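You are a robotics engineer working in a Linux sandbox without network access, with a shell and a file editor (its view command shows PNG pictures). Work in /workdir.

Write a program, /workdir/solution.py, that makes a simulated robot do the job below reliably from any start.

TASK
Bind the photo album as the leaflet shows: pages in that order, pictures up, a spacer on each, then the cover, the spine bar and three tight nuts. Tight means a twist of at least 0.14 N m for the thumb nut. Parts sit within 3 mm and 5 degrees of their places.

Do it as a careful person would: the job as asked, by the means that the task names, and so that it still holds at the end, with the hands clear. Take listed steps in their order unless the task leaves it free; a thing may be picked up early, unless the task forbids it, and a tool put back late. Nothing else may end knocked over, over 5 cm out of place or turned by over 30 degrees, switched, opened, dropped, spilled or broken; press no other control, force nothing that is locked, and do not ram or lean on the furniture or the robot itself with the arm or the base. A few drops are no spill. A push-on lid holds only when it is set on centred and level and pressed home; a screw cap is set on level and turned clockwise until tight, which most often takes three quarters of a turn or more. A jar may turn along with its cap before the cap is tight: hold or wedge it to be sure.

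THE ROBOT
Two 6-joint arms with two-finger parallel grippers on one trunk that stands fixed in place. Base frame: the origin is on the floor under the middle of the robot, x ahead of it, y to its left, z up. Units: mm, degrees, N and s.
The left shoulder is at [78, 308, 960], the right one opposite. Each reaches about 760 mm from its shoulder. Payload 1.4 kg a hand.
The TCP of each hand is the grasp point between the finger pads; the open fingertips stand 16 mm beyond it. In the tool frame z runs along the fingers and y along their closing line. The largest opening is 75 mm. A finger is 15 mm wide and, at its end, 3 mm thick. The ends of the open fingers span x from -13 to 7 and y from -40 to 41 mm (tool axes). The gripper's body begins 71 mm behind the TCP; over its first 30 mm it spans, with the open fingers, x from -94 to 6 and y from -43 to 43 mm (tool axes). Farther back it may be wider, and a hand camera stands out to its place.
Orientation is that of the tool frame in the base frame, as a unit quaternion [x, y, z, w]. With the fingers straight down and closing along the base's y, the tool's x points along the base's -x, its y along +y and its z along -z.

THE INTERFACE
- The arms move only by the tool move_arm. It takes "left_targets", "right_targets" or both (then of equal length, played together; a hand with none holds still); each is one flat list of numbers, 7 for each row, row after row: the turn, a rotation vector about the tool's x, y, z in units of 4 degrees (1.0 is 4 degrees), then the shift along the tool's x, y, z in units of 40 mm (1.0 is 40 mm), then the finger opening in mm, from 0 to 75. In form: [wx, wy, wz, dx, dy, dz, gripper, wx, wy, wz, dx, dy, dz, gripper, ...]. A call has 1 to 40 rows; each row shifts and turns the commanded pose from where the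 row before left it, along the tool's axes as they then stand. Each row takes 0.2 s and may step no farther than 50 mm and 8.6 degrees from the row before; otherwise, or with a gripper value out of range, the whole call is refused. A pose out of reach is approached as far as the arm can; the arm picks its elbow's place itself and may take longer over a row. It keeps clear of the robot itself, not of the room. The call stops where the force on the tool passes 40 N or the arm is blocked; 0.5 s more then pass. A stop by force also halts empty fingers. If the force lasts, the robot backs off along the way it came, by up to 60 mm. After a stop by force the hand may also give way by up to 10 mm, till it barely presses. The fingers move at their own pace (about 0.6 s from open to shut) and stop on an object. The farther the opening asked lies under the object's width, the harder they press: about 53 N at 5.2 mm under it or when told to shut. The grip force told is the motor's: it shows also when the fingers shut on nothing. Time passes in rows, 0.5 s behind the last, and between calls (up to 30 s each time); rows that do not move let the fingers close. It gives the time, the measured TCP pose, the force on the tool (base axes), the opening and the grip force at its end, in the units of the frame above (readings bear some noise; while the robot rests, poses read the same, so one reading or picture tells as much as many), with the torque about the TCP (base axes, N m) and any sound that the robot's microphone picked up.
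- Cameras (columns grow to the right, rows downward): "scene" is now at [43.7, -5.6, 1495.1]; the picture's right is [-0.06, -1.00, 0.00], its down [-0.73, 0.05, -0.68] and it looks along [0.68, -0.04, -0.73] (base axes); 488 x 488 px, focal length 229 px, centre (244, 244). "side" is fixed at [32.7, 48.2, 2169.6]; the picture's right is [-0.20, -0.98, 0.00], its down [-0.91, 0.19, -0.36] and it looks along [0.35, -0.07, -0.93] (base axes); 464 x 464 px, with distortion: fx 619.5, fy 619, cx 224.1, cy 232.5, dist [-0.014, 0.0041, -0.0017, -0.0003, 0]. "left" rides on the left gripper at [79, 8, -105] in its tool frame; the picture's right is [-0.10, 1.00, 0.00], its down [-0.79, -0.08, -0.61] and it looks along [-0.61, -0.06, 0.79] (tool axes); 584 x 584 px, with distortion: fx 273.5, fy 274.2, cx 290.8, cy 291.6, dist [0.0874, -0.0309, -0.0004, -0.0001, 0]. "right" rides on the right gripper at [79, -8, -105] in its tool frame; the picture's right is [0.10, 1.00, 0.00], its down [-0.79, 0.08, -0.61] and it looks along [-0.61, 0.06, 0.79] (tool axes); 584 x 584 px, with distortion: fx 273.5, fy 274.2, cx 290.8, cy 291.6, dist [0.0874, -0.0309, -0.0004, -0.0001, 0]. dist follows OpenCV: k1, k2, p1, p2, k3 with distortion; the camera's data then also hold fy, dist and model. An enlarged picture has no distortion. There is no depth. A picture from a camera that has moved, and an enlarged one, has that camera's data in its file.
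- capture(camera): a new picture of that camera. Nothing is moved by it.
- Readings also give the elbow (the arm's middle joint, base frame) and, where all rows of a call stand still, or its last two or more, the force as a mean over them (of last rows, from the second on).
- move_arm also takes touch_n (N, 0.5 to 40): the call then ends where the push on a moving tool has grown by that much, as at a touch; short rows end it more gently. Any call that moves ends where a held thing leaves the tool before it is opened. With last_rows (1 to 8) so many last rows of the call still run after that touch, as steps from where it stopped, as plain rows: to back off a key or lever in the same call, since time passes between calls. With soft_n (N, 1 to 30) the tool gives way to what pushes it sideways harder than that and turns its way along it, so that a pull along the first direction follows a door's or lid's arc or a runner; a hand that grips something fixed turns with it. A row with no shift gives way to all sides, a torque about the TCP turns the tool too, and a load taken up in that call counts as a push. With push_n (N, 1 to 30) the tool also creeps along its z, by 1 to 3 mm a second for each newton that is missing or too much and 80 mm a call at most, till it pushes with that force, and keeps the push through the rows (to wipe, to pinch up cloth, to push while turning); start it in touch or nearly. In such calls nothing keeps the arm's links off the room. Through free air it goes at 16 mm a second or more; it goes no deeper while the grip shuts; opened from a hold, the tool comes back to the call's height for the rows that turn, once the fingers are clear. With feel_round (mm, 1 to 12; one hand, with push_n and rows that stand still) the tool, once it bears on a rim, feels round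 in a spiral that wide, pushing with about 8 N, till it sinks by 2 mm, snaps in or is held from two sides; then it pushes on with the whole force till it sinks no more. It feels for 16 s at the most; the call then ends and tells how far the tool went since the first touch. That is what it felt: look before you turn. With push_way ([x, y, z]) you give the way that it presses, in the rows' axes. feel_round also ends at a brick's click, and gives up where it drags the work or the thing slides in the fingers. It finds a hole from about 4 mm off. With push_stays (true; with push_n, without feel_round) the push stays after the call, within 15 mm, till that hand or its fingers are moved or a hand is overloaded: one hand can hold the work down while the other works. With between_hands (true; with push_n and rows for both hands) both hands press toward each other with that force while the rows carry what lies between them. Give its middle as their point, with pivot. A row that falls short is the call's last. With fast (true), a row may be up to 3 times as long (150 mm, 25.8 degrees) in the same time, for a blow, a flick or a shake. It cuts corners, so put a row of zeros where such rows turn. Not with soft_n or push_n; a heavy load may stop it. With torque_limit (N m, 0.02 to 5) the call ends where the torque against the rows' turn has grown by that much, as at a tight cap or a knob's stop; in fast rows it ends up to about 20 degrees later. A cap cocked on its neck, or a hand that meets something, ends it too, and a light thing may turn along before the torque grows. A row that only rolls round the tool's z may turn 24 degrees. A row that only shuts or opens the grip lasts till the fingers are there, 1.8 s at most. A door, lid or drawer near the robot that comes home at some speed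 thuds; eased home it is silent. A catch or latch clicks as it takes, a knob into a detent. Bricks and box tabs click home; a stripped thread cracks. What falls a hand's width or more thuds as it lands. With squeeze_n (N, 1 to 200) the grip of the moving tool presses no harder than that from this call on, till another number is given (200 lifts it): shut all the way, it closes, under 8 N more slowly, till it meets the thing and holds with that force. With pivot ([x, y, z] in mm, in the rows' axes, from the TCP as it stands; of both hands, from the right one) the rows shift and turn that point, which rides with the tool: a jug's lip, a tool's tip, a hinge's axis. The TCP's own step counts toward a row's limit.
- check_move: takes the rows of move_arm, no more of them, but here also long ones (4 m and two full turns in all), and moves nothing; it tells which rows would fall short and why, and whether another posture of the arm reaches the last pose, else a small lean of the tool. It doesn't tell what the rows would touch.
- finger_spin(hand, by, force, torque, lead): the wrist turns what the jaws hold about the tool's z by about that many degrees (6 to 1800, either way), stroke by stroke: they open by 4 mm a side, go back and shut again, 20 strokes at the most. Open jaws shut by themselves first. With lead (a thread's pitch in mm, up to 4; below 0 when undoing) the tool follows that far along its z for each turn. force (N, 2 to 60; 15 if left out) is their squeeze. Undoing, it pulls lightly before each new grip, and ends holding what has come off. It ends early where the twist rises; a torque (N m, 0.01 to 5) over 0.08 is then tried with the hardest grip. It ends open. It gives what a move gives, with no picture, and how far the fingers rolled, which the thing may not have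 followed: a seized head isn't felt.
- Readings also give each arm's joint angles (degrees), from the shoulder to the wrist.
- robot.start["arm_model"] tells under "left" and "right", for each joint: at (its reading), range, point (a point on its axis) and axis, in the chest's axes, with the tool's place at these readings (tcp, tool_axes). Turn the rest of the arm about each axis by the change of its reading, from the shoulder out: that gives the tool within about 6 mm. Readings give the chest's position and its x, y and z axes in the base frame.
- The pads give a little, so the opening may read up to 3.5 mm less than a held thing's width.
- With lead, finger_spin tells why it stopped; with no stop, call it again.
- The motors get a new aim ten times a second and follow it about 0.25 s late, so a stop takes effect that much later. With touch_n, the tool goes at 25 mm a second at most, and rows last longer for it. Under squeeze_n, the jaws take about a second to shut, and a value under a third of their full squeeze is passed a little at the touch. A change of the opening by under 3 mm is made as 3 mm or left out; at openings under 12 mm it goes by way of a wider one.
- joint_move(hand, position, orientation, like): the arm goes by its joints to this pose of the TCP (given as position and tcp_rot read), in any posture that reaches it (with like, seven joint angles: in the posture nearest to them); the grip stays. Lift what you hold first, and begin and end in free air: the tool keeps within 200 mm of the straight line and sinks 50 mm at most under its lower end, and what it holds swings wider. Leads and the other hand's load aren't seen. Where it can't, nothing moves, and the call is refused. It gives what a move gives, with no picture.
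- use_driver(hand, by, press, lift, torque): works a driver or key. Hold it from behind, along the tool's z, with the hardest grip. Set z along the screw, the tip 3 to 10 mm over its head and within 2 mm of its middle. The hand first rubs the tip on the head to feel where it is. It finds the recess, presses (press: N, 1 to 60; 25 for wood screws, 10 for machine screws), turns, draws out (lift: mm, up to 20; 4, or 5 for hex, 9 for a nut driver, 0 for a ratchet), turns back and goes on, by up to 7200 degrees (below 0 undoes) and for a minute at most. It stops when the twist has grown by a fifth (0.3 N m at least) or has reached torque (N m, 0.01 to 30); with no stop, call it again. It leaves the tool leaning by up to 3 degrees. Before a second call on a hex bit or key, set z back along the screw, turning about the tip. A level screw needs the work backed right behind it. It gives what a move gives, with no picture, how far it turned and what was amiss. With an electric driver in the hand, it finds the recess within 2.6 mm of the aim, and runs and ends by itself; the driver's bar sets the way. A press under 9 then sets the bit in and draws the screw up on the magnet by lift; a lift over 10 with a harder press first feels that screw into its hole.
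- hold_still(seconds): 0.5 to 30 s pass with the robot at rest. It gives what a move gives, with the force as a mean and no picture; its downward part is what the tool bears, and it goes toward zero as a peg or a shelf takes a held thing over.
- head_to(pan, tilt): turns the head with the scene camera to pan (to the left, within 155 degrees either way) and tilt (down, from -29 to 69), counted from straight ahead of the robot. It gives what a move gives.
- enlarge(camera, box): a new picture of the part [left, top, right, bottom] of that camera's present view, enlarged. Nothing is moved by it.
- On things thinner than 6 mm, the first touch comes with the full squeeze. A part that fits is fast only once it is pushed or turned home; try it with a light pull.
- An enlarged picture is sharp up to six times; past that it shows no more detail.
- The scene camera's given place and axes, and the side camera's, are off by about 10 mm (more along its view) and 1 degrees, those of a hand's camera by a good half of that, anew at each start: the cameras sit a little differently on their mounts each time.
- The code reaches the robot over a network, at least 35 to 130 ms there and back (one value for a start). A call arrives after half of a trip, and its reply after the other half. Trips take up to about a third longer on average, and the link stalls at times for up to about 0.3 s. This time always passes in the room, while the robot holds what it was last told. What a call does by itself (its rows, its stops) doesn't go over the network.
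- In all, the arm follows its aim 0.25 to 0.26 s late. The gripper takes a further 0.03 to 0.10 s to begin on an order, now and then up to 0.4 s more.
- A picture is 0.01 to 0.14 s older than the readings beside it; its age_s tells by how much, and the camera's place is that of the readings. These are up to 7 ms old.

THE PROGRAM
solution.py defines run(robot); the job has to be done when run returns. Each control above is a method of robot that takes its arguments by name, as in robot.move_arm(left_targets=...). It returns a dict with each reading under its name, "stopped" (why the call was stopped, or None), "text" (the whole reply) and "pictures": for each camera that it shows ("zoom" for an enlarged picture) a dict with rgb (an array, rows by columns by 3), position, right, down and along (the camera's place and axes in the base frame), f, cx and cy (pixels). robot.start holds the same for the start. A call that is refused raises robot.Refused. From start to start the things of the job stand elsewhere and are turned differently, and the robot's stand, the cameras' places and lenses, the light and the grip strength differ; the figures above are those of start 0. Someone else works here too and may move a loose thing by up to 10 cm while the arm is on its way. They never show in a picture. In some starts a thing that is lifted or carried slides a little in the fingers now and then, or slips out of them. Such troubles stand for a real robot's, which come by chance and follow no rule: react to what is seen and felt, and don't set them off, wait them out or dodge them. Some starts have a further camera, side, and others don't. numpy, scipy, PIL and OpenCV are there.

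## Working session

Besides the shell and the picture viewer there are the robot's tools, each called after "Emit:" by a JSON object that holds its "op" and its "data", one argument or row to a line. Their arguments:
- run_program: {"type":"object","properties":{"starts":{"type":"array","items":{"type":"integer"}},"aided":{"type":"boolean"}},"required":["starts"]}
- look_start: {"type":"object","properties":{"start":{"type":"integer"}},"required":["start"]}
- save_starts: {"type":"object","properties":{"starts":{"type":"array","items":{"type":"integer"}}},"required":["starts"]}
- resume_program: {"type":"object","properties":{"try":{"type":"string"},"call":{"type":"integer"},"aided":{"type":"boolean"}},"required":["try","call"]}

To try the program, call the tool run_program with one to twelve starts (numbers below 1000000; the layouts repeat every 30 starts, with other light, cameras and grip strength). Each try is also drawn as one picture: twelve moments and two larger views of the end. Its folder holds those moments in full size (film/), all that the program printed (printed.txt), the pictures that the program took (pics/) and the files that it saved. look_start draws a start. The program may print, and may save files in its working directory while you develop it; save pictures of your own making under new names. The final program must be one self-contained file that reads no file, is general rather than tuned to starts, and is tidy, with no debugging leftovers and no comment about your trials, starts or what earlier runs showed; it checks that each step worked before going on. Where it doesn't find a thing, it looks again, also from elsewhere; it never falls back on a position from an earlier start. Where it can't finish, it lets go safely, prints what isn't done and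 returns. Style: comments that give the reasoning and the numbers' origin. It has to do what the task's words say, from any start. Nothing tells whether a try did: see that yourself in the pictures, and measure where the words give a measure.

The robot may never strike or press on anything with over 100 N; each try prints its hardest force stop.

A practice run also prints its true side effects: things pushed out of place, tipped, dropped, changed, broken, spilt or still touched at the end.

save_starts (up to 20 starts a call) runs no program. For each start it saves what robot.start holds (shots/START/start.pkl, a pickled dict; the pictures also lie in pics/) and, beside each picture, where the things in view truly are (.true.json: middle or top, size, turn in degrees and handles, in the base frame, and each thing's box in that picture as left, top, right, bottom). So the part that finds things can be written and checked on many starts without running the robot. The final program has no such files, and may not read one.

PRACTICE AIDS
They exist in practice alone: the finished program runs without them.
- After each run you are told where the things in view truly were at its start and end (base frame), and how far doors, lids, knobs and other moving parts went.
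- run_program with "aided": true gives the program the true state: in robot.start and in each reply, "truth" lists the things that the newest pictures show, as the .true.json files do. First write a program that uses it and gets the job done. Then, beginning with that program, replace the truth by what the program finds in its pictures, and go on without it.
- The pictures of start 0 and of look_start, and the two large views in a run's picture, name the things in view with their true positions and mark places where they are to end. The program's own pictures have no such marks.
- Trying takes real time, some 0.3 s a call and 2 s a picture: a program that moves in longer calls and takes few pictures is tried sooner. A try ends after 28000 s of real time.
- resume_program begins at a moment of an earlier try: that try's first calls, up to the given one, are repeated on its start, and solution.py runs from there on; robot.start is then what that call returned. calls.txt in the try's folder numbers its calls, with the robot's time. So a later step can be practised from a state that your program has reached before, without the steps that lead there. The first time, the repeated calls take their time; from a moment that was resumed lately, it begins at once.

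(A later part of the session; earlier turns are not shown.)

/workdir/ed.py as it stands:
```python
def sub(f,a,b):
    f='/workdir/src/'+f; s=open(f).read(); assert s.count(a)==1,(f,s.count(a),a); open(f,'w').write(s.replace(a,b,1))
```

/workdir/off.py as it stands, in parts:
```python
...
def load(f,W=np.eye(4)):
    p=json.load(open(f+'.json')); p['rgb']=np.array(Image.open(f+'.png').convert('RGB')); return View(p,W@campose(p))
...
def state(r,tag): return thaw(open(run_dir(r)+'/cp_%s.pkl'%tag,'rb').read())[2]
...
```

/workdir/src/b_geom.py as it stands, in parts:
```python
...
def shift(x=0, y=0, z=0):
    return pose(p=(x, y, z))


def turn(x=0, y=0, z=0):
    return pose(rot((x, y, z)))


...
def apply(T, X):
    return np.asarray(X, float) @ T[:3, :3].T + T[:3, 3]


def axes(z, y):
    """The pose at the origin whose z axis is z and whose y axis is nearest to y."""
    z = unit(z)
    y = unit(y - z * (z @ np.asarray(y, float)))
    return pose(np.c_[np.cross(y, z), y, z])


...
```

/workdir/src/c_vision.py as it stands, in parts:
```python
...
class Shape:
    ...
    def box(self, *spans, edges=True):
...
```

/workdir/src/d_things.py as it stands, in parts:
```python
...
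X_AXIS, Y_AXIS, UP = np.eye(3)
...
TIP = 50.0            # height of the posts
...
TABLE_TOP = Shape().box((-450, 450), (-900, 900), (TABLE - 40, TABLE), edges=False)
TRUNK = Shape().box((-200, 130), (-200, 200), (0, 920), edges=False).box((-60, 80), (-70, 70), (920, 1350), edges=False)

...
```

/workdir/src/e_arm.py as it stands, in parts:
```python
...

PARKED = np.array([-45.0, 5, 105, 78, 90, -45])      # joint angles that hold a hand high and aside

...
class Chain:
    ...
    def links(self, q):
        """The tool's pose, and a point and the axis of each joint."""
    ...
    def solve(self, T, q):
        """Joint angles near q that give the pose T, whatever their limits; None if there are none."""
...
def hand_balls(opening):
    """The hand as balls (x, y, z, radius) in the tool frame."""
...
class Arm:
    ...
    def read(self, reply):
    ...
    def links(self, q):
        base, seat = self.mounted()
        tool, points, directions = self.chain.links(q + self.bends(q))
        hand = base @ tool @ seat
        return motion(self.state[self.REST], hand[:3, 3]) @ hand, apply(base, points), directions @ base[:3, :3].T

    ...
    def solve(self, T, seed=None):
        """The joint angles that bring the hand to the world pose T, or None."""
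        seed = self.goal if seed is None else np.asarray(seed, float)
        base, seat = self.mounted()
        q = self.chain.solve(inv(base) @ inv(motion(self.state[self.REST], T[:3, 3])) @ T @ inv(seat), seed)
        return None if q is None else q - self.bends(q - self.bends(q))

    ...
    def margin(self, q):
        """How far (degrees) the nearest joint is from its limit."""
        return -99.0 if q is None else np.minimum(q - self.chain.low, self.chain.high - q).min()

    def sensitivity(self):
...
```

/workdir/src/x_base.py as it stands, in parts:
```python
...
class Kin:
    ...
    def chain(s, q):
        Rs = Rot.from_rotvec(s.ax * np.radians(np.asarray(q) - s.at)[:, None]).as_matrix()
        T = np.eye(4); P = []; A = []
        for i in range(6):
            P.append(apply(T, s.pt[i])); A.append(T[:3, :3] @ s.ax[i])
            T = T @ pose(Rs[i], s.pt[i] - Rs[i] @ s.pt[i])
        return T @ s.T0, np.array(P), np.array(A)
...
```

View /workdir/v/m.png

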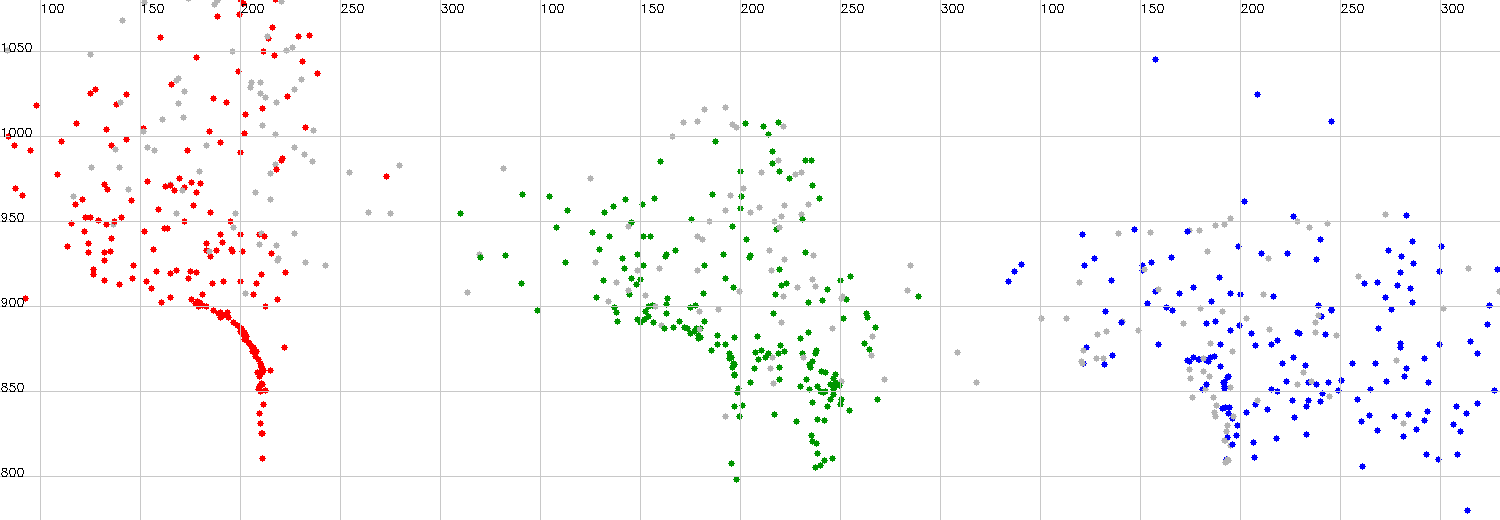

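```bash
cd /workdir; python - <<'EOF'
from ed import sub
sub('e_arm.py','''        """How far (degrees) the nearest joint is from its limit."""
        return -99.0 if q is None else np.minimum(q - self.chain.low, self.chain.high - q).min()
''','''        """How far the arm is from the nearest of its limits, in degrees or in steps of 2 mm."""
        if q is None:
            return -99.0
        # The robot keeps its wrist, the hand's motor and the camera this far off its base plate.
        tool, points, _ = self.chain.links(q)
        places = np.vstack([points[3], apply(tool, [(-44, 0, -167), (86, 0, -114), (0, 0, 0)])])
        room = np.linalg.norm(np.maximum(places[:, ::2] - PLATE_EDGE, 0), axis=1) - (57, 46, 32, 30)
        return min(*(q - self.chain.low), *(self.chain.high - q), *(room / 2))
''')
sub('e_arm.py','''PARKED =''','''PLATE_EDGE = 155, 850            # x and z of the upper front edge of the plate that bears the arms
PARKED =''')
sub('d_things.py',"(-200, 130), (-200, 200), (0, 920), edges=False).box((-60, 80), (-70, 70), (920, 1350)","(-200, 150), (-450, 450), (0, 845), edges=False).box((-60, 80), (-50, 50), (845, 1350)")
EOF
cat > t.py <<'EOF'
exec(open('off.py').read())
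bench,order=state('013','ready'); arm=bench.right; part=order[0]
D,FREE=pickle.load(open('probe.pkl','rb'))
m=np.array([arm.margin(q) for q in D]); k=m>4; print(np.percentile(m,[5,25,50,75,95]), k.sum()); print(D[k&(D[:,1]>25)].round()[:12])
print('free',np.percentile([arm.margin(q) for q in FREE],[0,2,10]))
print(arm.margin(np.array([61.56,50.77,124.17,-69.63,162.5,114.62])))
base0=arm.base.copy()
for X,y0 in ((420,-90),(420,60),(470,-40),(470,110),(520,110)):
    arm.base=shift(470-X,10-y0)@base0; res=[]
    for d in (8,25):
      for tilt in (8,12,15):
        for y in (-20,0,25,50):
          for sw in (-15,-8,0,8,15):
            G=shift(-129+d,y,2.5)@turn(z=-sw)@axes(X_AXIS,UP)
            q=arm.solve(shift(z=TIP+12)@turn(y=tilt)@G,[55,50,120,-65,145,100]); 
            if arm.margin(q)<6: continue
            qr=arm.solve(shift(z=70)@part.T@G,[0,30,90,50,90,0])
            if arm.margin(qr)<5: continue
            low=None
            for h in range(44,-1,-4):
                T=shift(z=h)@turn(y=tilt)@G; q=arm.solve(T,q)
                if arm.margin(q)<5: break
                q2=arm.solve(shift(z=8)@T@shift(z=-d-22)@turn(x=8),q)
                if arm.margin(q2)<3: break
                low=h
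            if low is not None: res.append((round(low+129*np.sin(np.radians(tilt))),low,d,tilt,y,sw))
    print(X,y0,len(res),[r for r in sorted(res) if r[2]==8][:4],[r for r in sorted(res) if r[2]==25][:5])
EOF
python t.py
```

```text
[-3.52 -0.72  0.51 10.96 22.74] 93
[[ 80.  43. 109. -11. 151. -40.]
 [ 81.  53.  78.  64. 145.  10.]
 [ 75.  35. 140. -74. 118. -78.]
 [ 67.  27. 120.   5. 102. 109.]
 [ 71.  51.  83.  40. 100. -23.]
 [ 69.  34. 124. -18.  99. -78.]
 [ 70.  43.  94.  41. 103. -98.]
 [ 70.  40.  93.  44. 110.   0.]
 [ 76.  38. 126. -46. 121. -76.]
 [ 73.  41. 104.  12. 113. -39.]
 [ 58.  30. 127.  20.  93. -38.]
 [ 70.  39.  99.  34. 109. -31.]]
free [-28.5   -6.36   0.61]
3.1807818817865865
420 -90 0 [] []
420 60 0 [] []
470 -40 5 [(33, 0, 8, 15, 50, -8), (67, 40, 8, 12, 50, -8)] [(33, 0, 25, 15, 50, -8), (53, 20, 25, 15, 25, -8), (63, 36, 25, 12, 50, -8)]
470 110 0 [] []
520 110 0 [] []
```

```bash
cd /workdir; cat > t.py <<'EOF'
exec(open('off.py').read())
bench,order=state('013','ready'); arm=bench.right; ch=arm.chain
D,FREE=pickle.load(open('probe.pkl','rb'))
D=np.vstack([D,[61.56,50.77,124.17,-69.63,162.5,114.62]])
def info(q):
    T,P,A=ch.links(q); pl=np.vstack([P[3],apply(T,[(-44,0,-167),(86,0,-114),(0,0,0)])])
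    room=np.linalg.norm(np.maximum(pl[:,::2]-PLATE_EDGE,0),axis=1)-(57,46,32,30)
    return T,P,pl,room
for q in D:
    T,P,pl,room=info(q)
    if room.min()>5 and q[1]>25: print(q.round(),room.round(),'elb',P[2].round(),'j4',P[3].round(),'cam',pl[2].round(),'tcp',pl[3].round())
print('FREE')
for q in FREE:
    T,P,pl,room=info(q)
    if room.min()<-8: print(q.round(),room.round(),'cam',pl[2].round(),'tcp',pl[3].round())
EOF
python t.py | awk 'NR<=34 || /FREE/ {print; if(/FREE/) f=1; next} f&&n++<8'
```

```text
[ 80.  43. 109. -11. 151. -40.] [ 55.   9.  19. 102.] elb [  93. -101. 1152.] j4 [121.  63. 962.] cam [196. -12. 880.] tcp [287.  90. 840.]
[ 81.  53.  78.  64. 145.  10.] [97. 37. 38. 64.] elb [  97.  -73. 1120.] j4 [ 134.  148. 1004.] cam [138. -11. 920.] tcp [249.  39. 846.]
[ 75.  35. 140. -74. 118. -78.] [ 29.  26.  93. 107.] elb [ 104. -134. 1176.] j4 [124. -57. 936.] cam [270. -40. 898.] tcp [287. 101. 888.]
[ 67.  27. 120.   5. 102. 109.] [118.  71.  26.  47.] elb [ 115. -173. 1196.] j4 [ 187.   -4. 1022.] cam [129. 138. 908.] tcp [232. 115. 812.]
[ 71.  51.  83.  40. 100. -23.] [102.  47.  40.  57.] elb [ 132.  -87. 1126.] j4 [ 202.  121. 1001.] cam [224.   1. 872.] tcp [242.  93. 764.]
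[ 69.  34. 124. -18.  99. -78.] [ 67.  30. 132. 106.] elb [ 122. -143. 1178.] j4 [176.  -6. 972.] cam [317. -12. 873.] tcp [291. 101. 789.]
[ 70.  43.  94.  41. 103. -98.] [112.  56. 163.  97.] elb [ 130. -112. 1153.] j4 [ 203.   85. 1013.] cam [338.  55. 917.] tcp [282.  68. 787.]
[ 70.  40.  93.  44. 110.   0.] [136.  77.  29.  56.] elb [ 125. -122. 1162.] j4 [ 200.   84. 1038.] cam [173. -38. 908.] tcp [241.  35. 805.]
[ 76.  38. 126. -46. 121. -76.] [ 41.  17.  93. 107.] elb [ 104. -123. 1168.] j4 [133.  -3. 948.] cam [272.  -5. 895.] tcp [292. 128. 846.]
[ 71.  40. 113.  48. 167. -68.] [ 64.   6. 154. 147.] elb [ 120. -120. 1162.] j4 [173.  35. 970.] cam [ 236.  -22. 1017.] tcp [322. -58. 909.]
[ 73.  41. 104.  12. 113. -39.] [86. 33. 63. 91.] elb [ 118. -114. 1158.] j4 [174.  67. 991.] cam [248. -17. 869.] tcp [276.  90. 779.]
[ 58.  30. 127.  20.  93. -38.] [95. 47. 55. 56.] elb [ 141. -171. 1188.] j4 [221. -43. 986.] cam [ 241. -167.  859.] tcp [241. -79. 746.]
[ 70.  39.  99.  34. 109. -31.] [117.  59.  66.  77.] elb [ 123. -123. 1164.] j4 [ 193.   71. 1019.] cam [236. -48. 904.] tcp [262.  38. 793.]
[ 68.  42.  96.  27.  97. -68.] [118.  69. 141.  99.] elb [ 133. -118. 1156.] j4 [ 211.   76. 1016.] cam [322.  12. 896.] tcp [284.  95. 785.]
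[ 86.  44. 105. -10. 165. -37.] [62. 18. 11. 76.] elb [  75.  -97. 1150.] j4 [ 88.  78. 969.] cam [154.   3. 893.] tcp [258.  99. 877.]
[ 75.  29. 148. -61. 130. -63.] [ 41.  19.  54. 101.] elb [  98. -156. 1190.] j4 [116. -87. 948.] cam [ 236. -110.  878.] tcp [286.  21. 851.]
[ 76.  58.  76.  64. 167.  23.] [ 69.   9.   5. 121.] elb [ 118.  -64. 1102.] j4 [170. 147. 975.] cam [171. -14. 884.] tcp [305.  33. 866.]
[ 65.  31. 106.  28.  94. -74.] [151.  98. 157.  98.] elb [ 124. -160. 1187.] j4 [ 212.   33. 1050.] cam [328. -24. 928.] tcp [283.  56. 818.]
[ 76.  31. 113.   8. 129. -43.] [118.  64.  76.  96.] elb [  97. -149. 1186.] j4 [ 143.   39. 1025.] cam [229. -40. 928.] tcp [281.  65. 846.]
[ 69.  28. 150. -73.  99. -94.] [ 43.  35. 136. 106.] elb [ 113. -165. 1192.] j4 [ 137. -101.  950.] cam [302. -54. 930.] tcp [284.  82. 892.]
[ 60.  30. 110.  38.  90. 109.] [148.  96.  29.  29.] elb [ 137. -168. 1188.] j4 [ 239.    7. 1037.] cam [155. 108. 911.] tcp [214.  46. 797.]
[ 64.  41. 100.  39.  90. -19.] [116.  67.  37.  43.] elb [ 145. -126. 1159.] j4 [ 233.   54. 1005.] cam [218. -75. 879.] tcp [228.  10. 765.]
[ 73.  26. 142. -53. 112. -87.] [ 64.  45. 123. 106.] elb [ 100. -171. 1197.] j4 [132. -64. 971.] cam [285. -43. 935.] tcp [287.  89. 881.]
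[ 77.  46.  77.  55. 128.   7.] [151.  89.  48.  63.] elb [ 107.  -95. 1142.] j4 [ 160.  137. 1058.] cam [152.  10. 930.] tcp [248.  78. 849.]
[ 68.  51.  86.  42.  92. -98.] [ 94.  45. 163.  85.] elb [ 143.  -91. 1126.] j4 [221. 104. 985.] cam [349.  73. 865.] tcp [270.  92. 747.]
[ 75.  30. 124. -13. 124. -59.] [ 91.  45.  87. 106.] elb [ 100. -155. 1190.] j4 [143.   3. 998.] cam [256. -47. 913.] tcp [291.  68. 836.]
[  83.   47.   90.   27.  162. -106.] [ 90.  30. 158. 117.] elb [  86.  -87. 1138.] j4 [111. 120. 997.] cam [ 202.  137. 1034.] tcp [285. 134. 918.]
[ 73.  34. 149. -81. 111. -94.] [ 24.  20. 114. 104.] elb [ 110. -140. 1179.] j4 [124. -95. 931.] cam [281. -64. 924.] tcp [283.  74. 890.]
[ 65.  41. 108.  32. 103. -82.] [ 88.  39. 151. 102.] elb [ 143. -126. 1160.] j4 [218.  34. 980.] cam [334. -43. 885.] tcp [287.  -9. 754.]
[ 72.  38.  88.  55. 111.   2.] [166. 105.  68.  43.] elb [ 117. -125. 1167.] j4 [ 189.   96. 1070.] cam [162. -35. 949.] tcp [228.  31. 841.]
[ 76.  28. 144. -66. 121. 100.] [53. 45. 52. 55.] elb [  95. -161. 1193.] j4 [118. -69. 960.] cam [ 81. 130. 934.] tcp [220. 146. 905.]
[ 75.  40. 131. -68. 114. -85.] [ 24.  20. 108. 106.] elb [ 107. -118. 1163.] j4 [132. -21. 931.] cam [284.   7. 904.] tcp [287. 148. 882.]
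[ 74.  31. 146. -74. 117. -89.] [ 37.  32. 109. 109.] elb [ 102. -149. 1185.] j4 [122. -78. 944.] cam [273. -58. 927.] tcp [285.  81. 898.]
[ 75.  41. 136. -78. 116. -89.] [ 11.  11. 103. 107.] elb [ 108. -113. 1159.] j4 [127. -41. 918.] cam [278. -17. 906.] tcp [287. 125. 886.]
FREE
[ 65.  38. 124.  27. 157.   8.] [ 55.  -1. -13. 116.] cam [ 168. -161.  864.] tcp [ 301. -135.  818.]
[-83.  14. 131.  53.  59. -33.] [144.  85.  54. -30.] cam [  40. -426.  936.] tcp [ 144. -460.  843.]
[ 68.  30. 133.  26. 171.  19.] [ 66.   4. -12. 110.] cam [ 155. -187.  870.] tcp [ 294. -156.  866.]
[-95.  12. 144.  29.  59.  -0.] [113.  51.  29. -30.] cam [  78. -393.  911.] tcp [ 130. -476.  807.]
[ 67.  28. 139.  15. 157.   6.] [ 59.  -3. -16.  95.] cam [ 148. -205.  866.] tcp [ 280. -170.  825.]
[-66.  31. 130.  45.  57. -41.] [ 67.  11. -15.   1.] cam [  74. -439.  867.] tcp [ 186. -422.  781.]
[-72.  11. 139.  29.  90.  11.] [128.  66.  27. -30.] cam [ 120. -403.  909.] tcp [ 130. -488.  795.]
[-90.  69.  95.  80.  52. -63.] [-57. -46. -32. -30.] cam [  -1. -499.  806.] tcp [ 130. -479.  752.]
```

```bash
cd /workdir; python - <<'EOF'
from ed import sub
sub('e_arm.py',"""[(-44, 0, -167), (86, 0, -114), (0, 0, 0)])])
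        room = np.linalg.norm(np.maximum(places[:, ::2] - PLATE_EDGE, 0), axis=1) - (57, 46, 32, 30)""","""[(-44, 0, -167), (86, 0, -114), (-94, 0, -75)])])
        room = np.linalg.norm(np.maximum(places[:, ::2] - PLATE_EDGE, 0), axis=1) - (63, 48, 36, 42)""")
EOF
cat > t.py <<'EOF'
exec(open('off.py').read())
bench,order=state('013','ready'); arm=bench.right; part=order[0]
base0=arm.base.copy()
for X,y0 in ((420,-90),(420,60),(470,-40),(470,110),(520,-40),(520,110)):
    arm.base=shift(470-X,10-y0)@base0; res=[]; print(X,y0)
    for sw in (-40,-30,-20,-10,0):
      res=[]
      for d in (8,25):
       for y in (-50,-25,0,25,50):
        G=shift(-129+d,y,2.5)@turn(z=-sw)@axes(X_AXIS,UP)
        mr=min(arm.margin(arm.solve(shift(z=z)@part.T@G,[0,30,90,50,90,0])) for z in (0,65))
        for tilt in (5,8,11,14):
            q=arm.solve(shift(z=TIP+12)@turn(y=tilt)@G,[55,50,120,-65,145,100]); m0=arm.margin(q)
            if m0<4: continue
            low=None
            for h in range(44,-1,-4):
                T=shift(z=h)@turn(y=tilt)@G; q=arm.solve(T,q)
                if arm.margin(q)<3: break
                q2=arm.solve(shift(z=8)@T@shift(z=-d-22)@turn(x=6),q)
                if arm.margin(q2)<1: break
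                low=h
            if low is not None: res.append((round(low+129*np.sin(np.radians(tilt))),low,d,tilt,y,round(m0),round(mr)))
      print('  ',sw,len(res),sorted(res)[:3],sorted(res,key=lambda r:-r[-1])[:1])
EOF
python t.py
```

```text
420 -90
   -40 0 [] []
   -30 0 [] []
   -20 0 [] []
   -10 0 [] []
   0 0 [] []
420 60
   -40 2 [(71, 40, 25, 14, 50, 7, -21), (75, 44, 8, 14, 50, 6, -25)] [(71, 40, 25, 14, 50, 7, -21)]
   -30 4 [(47, 16, 25, 14, 50, 12, -9), (67, 36, 8, 14, 50, 12, -13), (67, 36, 25, 14, 25, 8, -16)] [(47, 16, 25, 14, 50, 12, -9)]
   -20 6 [(59, 28, 25, 14, 50, 11, 2), (63, 32, 25, 14, 25, 12, -2), (67, 36, 8, 14, 25, 11, -6)] [(59, 28, 25, 14, 50, 11, 2)]
   -10 2 [(67, 36, 8, 14, -50, 9, -99), (67, 36, 25, 14, -50, 11, -10)] [(67, 36, 25, 14, -50, 11, -10)]
   0 0 [] []
470 -40
   -40 0 [] []
   -30 0 [] []
   -20 1 [(75, 44, 25, 14, 50, 8, -5)] [(75, 44, 25, 14, 50, 8, -5)]
   -10 4 [(39, 8, 25, 14, 50, 13, 9), (43, 12, 8, 14, 50, 13, 5), (63, 32, 25, 14, 25, 10, 4)] [(39, 8, 25, 14, 50, 13, 9)]
   0 7 [(43, 12, 25, 14, 0, 12, 15), (47, 16, 8, 14, 0, 11, 10), (53, 28, 25, 11, 25, 11, 19)] [(62, 44, 25, 8, 50, 6, 22)]
470 110
   -40 19 [(18, 0, 25, 8, 50, 11, -99), (25, 0, 8, 11, 50, 14, -99), (25, 0, 25, 11, 25, 12, -99)] [(63, 32, 8, 14, -25, 9, -99)]
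   -30 23 [(18, 0, 8, 8, 50, 12, -99), (18, 0, 25, 8, 50, 13, -99), (25, 0, 8, 11, 25, 14, -99)] [(67, 36, 8, 14, -50, 9, -99)]
   -20 30 [(22, 4, 8, 8, 50, 15, -22), (22, 4, 25, 8, 50, 18, -14), (25, 0, 8, 11, 0, 15, -99)] [(39, 28, 25, 5, 50, 12, -14)]
   -10 27 [(25, 0, 8, 11, 25, 11, -10), (25, 0, 8, 11, 50, 10, -1), (25, 0, 25, 11, -50, 14, -99)] [(43, 32, 25, 5, 50, 12, 3)]
   0 2 [(39, 28, 25, 5, 0, 9, 8), (51, 40, 25, 5, -25, 8, -5)] [(39, 28, 25, 5, 0, 9, 8)]
520 -40
   -40 4 [(51, 20, 25, 14, 50, 10, -99), (63, 32, 25, 14, 25, 8, -99), (67, 36, 8, 14, 50, 8, -99)] [(67, 36, 8, 14, 50, 8, -99)]
   -30 5 [(47, 16, 25, 14, 50, 11, -99), (59, 28, 8, 14, 50, 9, -99), (63, 32, 25, 14, 25, 9, -99)] [(75, 44, 8, 14, 25, 7, -99)]
   -20 6 [(31, 0, 25, 14, 50, 14, -99), (43, 12, 8, 14, 50, 13, -99), (51, 20, 25, 14, 25, 11, -99)] [(63, 32, 8, 14, 25, 10, -99)]
   -10 12 [(31, 0, 8, 14, 50, 15, -10), (31, 0, 25, 14, 25, 15, -99), (31, 0, 25, 14, 50, 16, -4)] [(37, 12, 25, 11, 50, 11, -4)]
   0 19 [(25, 0, 8, 11, 50, 14, 10), (25, 0, 25, 11, 25, 14, 9), (25, 0, 25, 11, 50, 15, 15)] [(34, 16, 25, 8, 50, 10, 15)]
520 110
   -40 32 [(11, 0, 8, 5, 50, 11, -99), (11, 0, 25, 5, 25, 9, -99), (11, 0, 25, 5, 50, 13, -99)] [(61, 36, 8, 11, -50, 8, -99)]
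   -30 33 [(11, 0, 8, 5, 50, 12, -99), (11, 0, 25, 5, 25, 10, -99), (11, 0, 25, 5, 50, 14, -99)] [(53, 28, 8, 11, -50, 9, -99)]
   -20 35 [(11, 0, 8, 5, 25, 11, -99), (11, 0, 8, 5, 50, 15, -99), (11, 0, 25, 5, 25, 13, -99)] [(29, 4, 8, 11, -50, 12, -99)]
   -10 38 [(11, 0, 8, 5, 0, 11, -99), (11, 0, 8, 5, 25, 16, -99), (11, 0, 8, 5, 50, 20, -99)] [(30, 12, 8, 8, -50, 10, -99)]
   0 20 [(11, 0, 8, 5, -25, 14, -99), (11, 0, 8, 5, 0, 18, -99), (11, 0, 8, 5, 25, 17, -99)] [(11, 0, 25, 5, 50, 17, 8)]
```

```bash
cd /workdir; cat > t.py <<'EOF'
exec(open('off.py').read())
bench,order=state('013','ready'); L,R=bench.arms; part=order[0]
base0=L.base.copy()
def GL(x,hd): return shift(x,77,2.5)@turn(z=hd)@axes(X_AXIS,-UP)
def GR(y,sw): return shift(-121,y,2.5)@turn(z=-sw)@axes(X_AXIS,UP)
ST=((420,-90),(420,60),(470,-40),(470,110),(520,-40),(520,110))
for hd in (-40,-50,-60,-70):
  for x in (-60,-35):
    for roll in (0,4):
      row=[]
      for X,y0 in ST:
        L.base=shift(470-X,10-y0)@base0
        qs=[L.solve(shift(z=h)@turn(x=roll)@GL(x,hd)@shift(z=b),[0,60,100,-50,140,-90]) for h,b in ((TIP+20,0),(15,0),(15,-45))]
        row.append(round(min(map(L.margin,qs))))
      print(hd,x,roll,row,qs[1].round())
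print('rack')
for y in (-50,-25,0):
  for sw in (0,10,20):
    row=[]
    for X,y0 in ST:
        R.base=shift(470-X,10-y0)@base0
        row.append(round(min(R.margin(R.solve(shift(z=z)@p.T@GR(y,sw),[0,30,90,50,90,0])) for z in (0,80) for p in (order[4],order[8]))))
    print(y,sw,row)
EOF
python t.py
```

```text
-40 -60 0 [-151, -151, -151, -151, -151, -151] [  -3.   70.  119. -103.   48. -269.]
-40 -60 4 [-32, -44, -26, -28, -15, -16] [ -3.  66. 121. -98.  48.  85.]
-40 -35 0 [-151, -151, -151, -151, -151, -151] [  -3.   71.  112.  -97.   48. -269.]
-40 -35 4 [-26, -36, -20, -22, -9, -10] [ -3.  67. 115. -92.  48.  85.]
-50 -60 0 [-151, -151, -151, -151, -151, -151] [  -5.   71.  112.  -97.   36. -269.]
-50 -60 4 [-26, -32, -19, -16, -8, -6] [ -5.  66. 115. -90.  36.  84.]
-50 -35 0 [-151, -151, -151, -151, -151, -151] [  -5.   72.  105.  -92.   36. -269.]
-50 -35 4 [-21, -26, -13, -11, -3, 0] [ -5.  68. 108. -85.  37.  84.]
-60 -60 0 [-26, -31, -18, -18, -7, -7] [ -6.  73. 104. -91.  25.  91.]
-60 -60 4 [-19, -19, -10, -2, 1, 7] [ -6.  67. 107. -80.  25.  81.]
-60 -35 0 [-20, -25, -13, -12, -2, -1] [ -6.  75.  97. -86.  25.  91.]
-60 -35 4 [-13, -13, -5, 3, 6, 12] [ -6.  69. 100. -75.  26.  81.]
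-70 -60 0 [-19, -23, -11, -12, 0, -1] [ -7.  75.  95. -86.  15.  92.]
-70 -60 4 [-10, -5, 0, 6, 11, 8] [ -7.  68.  99. -67.  15.  75.]
-70 -35 0 [-13, -17, -5, -6, 6, 5] [ -6.  78.  87. -80.  15.  92.]
-70 -35 4 [-5, 0, 5, 7, 16, 8] [ -6.  71.  91. -62.  16.  76.]
rack
-50 0 [-9, -7, -99, -99, -99, -99]
-50 10 [16, 16, 7, -99, -99, -99]
-50 20 [32, 32, 29, 17, 4, -99]
-25 0 [4, 4, -99, -99, -99, -99]
-25 10 [20, 20, 15, -99, -99, -99]
-25 20 [35, 34, 33, 24, 24, -99]
0 0 [9, 9, 2, -99, -99, -99]
0 10 [23, 23, 20, 9, 7, -99]
0 20 [36, 36, 35, 27, 29, 17]
```

```bash
cd /workdir; cat > t.py <<'EOF'
exec(open('off.py').read())
bench,order=state('013','ready'); L,R=bench.arms; part=order[0]
base0=L.base.copy()
ST=((420,-90),(420,10),(420,60),(470,-40),(470,110),(520,-40),(520,110))
def wrap(A,T,q):
    q=A.solve(T,q)
    if q is not None: q[5]=(q[5]+180)%360-180
    return q
res=[]
for up in (1,-1):
 for hd in (-45,-60,-70,-80,-90):
  for x in (-90,-60,-30,-5):
   for tau in (0,6,12):
    for roll in (0,3,6):
      G=shift(x,77,2.5)@turn(z=hd)@axes(X_AXIS,up*UP); row=[]
      for X,y0 in ST:
        L.base=shift(470-X,10-y0)@base0
        qs=[wrap(L,shift(z=h)@turn(x=roll)@turn(y=tau)@G@shift(z=b),np.array([0,60,100,-50,40,-90.*up])) for h,b in ((TIP+15,0),(25,0),(25,-35))]
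        row.append(round(min(map(L.margin,qs))))
        if row[-1]<-10: break
      res.append((min(row),up,hd,x,tau,roll,row,qs[1].round() if qs[1] is not None else 0))
for r in sorted(res,key=lambda r:-r[0])[:10]: print(r)
print()
for tau,roll in itertools.product((0,6,12),(0,3,6)): print(max([r for r in res if r[4:6]==(tau,roll)],key=lambda r:r[0]))
EOF
time python t.py
```

```text
(12, -1, -70, -30, 12, 6, [13, 17, 17, 25, 12, 29, 13], array([ -6.,  64.,  90., -32.,  18.,  66.]))
(12, -1, -70, -5, 12, 6, [18, 22, 17, 29, 12, 28, 13], array([ -6.,  68.,  80., -28.,  18.,  67.]))
(11, -1, -60, -5, 12, 6, [11, 13, 17, 21, 21, 31, 22], array([ -5.,  64.,  93., -45.,  28.,  75.]))
(11, -1, -70, -5, 6, 6, [13, 16, 16, 24, 11, 28, 12], array([ -6.,  69.,  82., -37.,  17.,  67.]))
(10, -1, -70, -5, 12, 3, [10, 14, 15, 21, 10, 27, 11], array([ -6.,  71.,  81., -40.,  16.,  76.]))
(8, -1, -70, -60, 12, 6, [8, 12, 16, 20, 11, 29, 12], array([ -6.,  59., 100., -37.,  18.,  66.]))
(8, -1, -70, -30, 6, 6, [8, 11, 16, 19, 10, 28, 11], array([ -6.,  65.,  91., -41.,  17.,  67.]))
(8, -1, -70, -5, 0, 6, [8, 11, 15, 19, 10, 28, 11], array([ -6.,  70.,  82., -46.,  16.,  69.]))
(7, -1, -60, -30, 12, 6, [7, 8, 13, 16, 21, 26, 22], array([ -6.,  60., 101., -50.,  28.,  75.]))
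(7, -1, -80, -90, 12, 6, [10, 14, 8, 20, 7, 19, 7], array([-6., 58., 92.,  2.,  9., 36.]))

(-9, -1, -70, -5, 0, 0, [-5, -9, -9, 3, 2, 14, 10], array([ -6.,  80.,  77., -72.,  16.,  92.]))
(2, -1, -80, -30, 0, 3, [5, 7, 5, 16, 2, 17, 2], array([ -6.,  72.,  78., -33.,   6.,  59.]))
(8, -1, -70, -5, 0, 6, [8, 11, 15, 19, 10, 28, 11], array([ -6.,  70.,  82., -46.,  16.,  69.]))
(-3, -1, -70, -5, 6, 0, [-1, -3, 0, 8, 8, 19, 10], array([ -6.,  77.,  79., -63.,  15.,  89.]))
(6, -1, -70, -5, 6, 3, [6, 7, 11, 16, 9, 27, 10], array([ -6.,  73.,  81., -49.,  16.,  78.]))
(11, -1, -70, -5, 6, 6, [13, 16, 16, 24, 11, 28, 12], array([ -6.,  69.,  82., -37.,  17.,  67.]))
(3, -1, -70, -5, 12, 0, [3, 4, 8, 13, 9, 23, 10], array([ -6.,  75.,  80., -53.,  15.,  87.]))
(10, -1, -70, -5, 12, 3, [10, 14, 15, 21, 10, 27, 11], array([ -6.,  71.,  81., -40.,  16.,  76.]))
(12, -1, -70, -30, 12, 6, [13, 17, 17, 25, 12, 29, 13], array([ -6.,  64.,  90., -32.,  18.,  66.]))
real	0m4.114s
user	0m4.218s
sys	0m0.062s
```

```bash
cd /workdir; cat > t.py <<'EOF'
exec(open('off.py').read())
bench,order=state('013','ready'); L,R=bench.arms; part=order[0]
base0=L.base.copy()
def GL(x,hd): return shift(x,77,2.5)@turn(z=hd)@axes(X_AXIS,-UP)
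def GR(y,sw): return shift(-121,y,2.5)@turn(z=-sw)@axes(X_AXIS,UP)
ST=((420,-90),(420,60),(470,-40),(470,110),(520,-40),(520,110))
def hb(G,o): b=hand_balls(o); return np.c_[apply(G,b[:,:3]),b[:,3]]
for y in (-65,-50,-35,-20):
  for sw in (10,20,30):
    row=[]
    for X,y0 in ST:
        R.base=shift(470-X,10-y0)@base0
        row.append(round(min(R.margin(R.solve(T,[0,30,90,50,90,0])) for p in (order[4],order[8]) for T in (p.T@GR(y,sw),p.T@GR(y,sw)@shift(z=-45),shift(-50,0,70)@p.T@GR(y,sw)))))
    a=hb(GR(y,sw),4); d=[]
    for x,hd in ((-15,-70),(-30,-70),(-30,-75)):
        b=hb(GL(x,hd),30); d.append(round((cdist(a[:,:3],b[:,:3])-a[:,3:]-b[:,3]).min()))
    print(y,sw,row,d)
L.base=R.base=base0
rng=np.random.default_rng(0); res=[]
for i in range(1500):
    x=rng.uniform((-150,-120,170,-40,-10,-40),(30,120,300,40,70,40))
    T=shift(*x[:3])@turn(z=x[5])@turn(y=x[4])@turn(x=x[3])
    ql=L.solve(T@GL(-25,-70),[0,50,80,0,40,70]); 
    if L.margin(ql)<10: continue
    qr=R.solve(T@GR(-45,20),[40,40,90,0,130,90]); res.append((min(L.margin(ql),R.margin(qr)),x.round(),ql.round(),qr if qr is None else qr.round()))
for r in sorted(res,key=lambda r:-r[0])[:6]: print(r)
EOF
time python t.py
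```

```text
-65 10 [24, 23, 16, -99, -99, -99] [94, 86, 98]
-65 20 [38, 37, 36, 28, 25, -99] [71, 63, 76]
-65 30 [51, 51, 52, 44, 47, 32] [50, 44, 56]
-50 10 [25, 25, 20, -99, -99, -99] [82, 73, 86]
-50 20 [38, 38, 38, 30, 32, -99] [58, 50, 62]
-50 30 [51, 51, 52, 45, 49, 40] [36, 30, 42]
-35 10 [27, 26, 24, 12, -99, -99] [71, 61, 74]
-35 20 [39, 39, 39, 32, 34, 19] [47, 37, 50]
-35 30 [51, 51, 53, 46, 50, 42] [24, 16, 28]
-20 10 [28, 27, 26, 16, 14, -99] [61, 50, 62]
-20 20 [40, 39, 40, 33, 36, 27] [36, 26, 38]
-20 30 [51, 51, 53, 47, 51, 44] [12, 3, 15]
(np.float64(21.506745818443633), array([ 22., -73., 245.,  -4.,   4.,  22.]), array([ 23.,  28., 122., -66.,  66.,  96.]), array([ 23.,  -7., 152., -57., 111.,  88.]))
(np.float64(20.122285328228415), array([-51.,  28., 275.,   7.,   6.,  38.]), array([ 21., -13., 144., -37.,  79.,  92.]), array([ 33., -16., 147., -37., 104.,  98.]))
(np.float64(19.954139260156353), array([  29., -104.,  196.,    8.,   10.,   38.]), array([ 35.,  25., 120., -48.,  92.,  98.]), array([  1.,   3., 145., -50.,  73.,  91.]))
(np.float64(17.791872430961348), array([  5., -34., 287.,   0.,  -5.,  30.]), array([ 23.,  11., 131., -57.,  74.,  86.]), array([ 23.,  -2., 153., -70., 102.,  92.]))
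(np.float64(17.490781215399963), array([-16.,   8., 277.,   5.,  -0.,  11.]), array([  8.,  13., 121., -41.,  41.,  83.]), array([ 53.,  -2., 144., -53., 151., 101.]))
(np.float64(16.598841033902247), array([ -14., -113.,  262.,   -6.,    9.,   33.]), array([ 38.,  21., 129., -67.,  93., 101.]), array([  3., -22., 148., -35.,  80.,  81.]))
real	0m5.987s
user	0m6.010s
sys	0m0.112s
```

```bash
cd /workdir; cat > t.py <<'EOF'
exec(open('off.py').read())
bench,order=state('013','ready'); L,R=bench.arms
def GL(x,hd): return shift(x,77,2.5)@turn(z=hd)@axes(X_AXIS,-UP)
def GR(y,sw): return shift(-121,y,2.5)@turn(z=-sw)@axes(X_AXIS,UP)
def f(x):
    T=shift(*x[:3])@turn(z=x[5])@turn(y=x[4])@turn(x=x[3])
    out=[]
    for A,G,s in ((L,GL(-25,-70),[0,50,80,0,40,70]),(R,GR(-50,25),[40,40,90,0,130,90])):
        for b in (0,-50):
            q=A.chain.solve(T@G@shift(z=b),np.array(s,float))
            if q is None: return -99,None
            out.append((min(A.margin(q),160-q[2]),q.round()))
    return min(min(o[0] for o in out),(x[2]-960)/2),[o[1] for o in out]
rng=np.random.default_rng(0)
for zmax,xmax in ((1080,560),(1120,620),(1200,700)):
    x=np.array([550,-20,1050,5,10,30.]); best=f(x)
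    for i in range(900):
        y=x+rng.normal(size=6)*(20,20,20,6,6,6)*rng.uniform(.1,1.5); y[0]=min(y[0],xmax); y[2]=min(y[2],zmax); r=f(y)
        if r[0]>best[0]: x,best=y,r
    print(x.round(),round(best[0]),best[1])
EOF
time python t.py
```

```text
[ 560.   22. 1080.    6.    7.   42.] 24 [array([ 21.,   1., 126., -29.,  83.,  94.]), array([ 20., -11., 135., -26.,  82.,  94.]), array([ 21.,  -1., 127., -27.,  94.,  93.]), array([ 21., -13., 135., -23.,  94.,  93.])]
[ 620.  -47. 1119.   -7.   -3.   51.] 30 [array([ 33.,  22., 112., -52., 103.,  88.]), array([ 34.,  13., 125., -57., 104.,  88.]), array([  2.,  16., 115., -47.,  67.,  87.]), array([ -1.,   7., 127., -50.,  64.,  88.])]
[ 684.   12. 1131.   -9.   -6.   48.] 31 [array([ 20.,  28., 102., -51.,  88.,  87.]), array([ 20.,  20., 117., -57.,  87.,  87.]), array([ 11.,  29.,  97., -47.,  78.,  87.]), array([  9.,  21., 112., -53.,  76.,  87.])]
real	0m12.019s
user	0m12.125s
sys	0m0.040s
```

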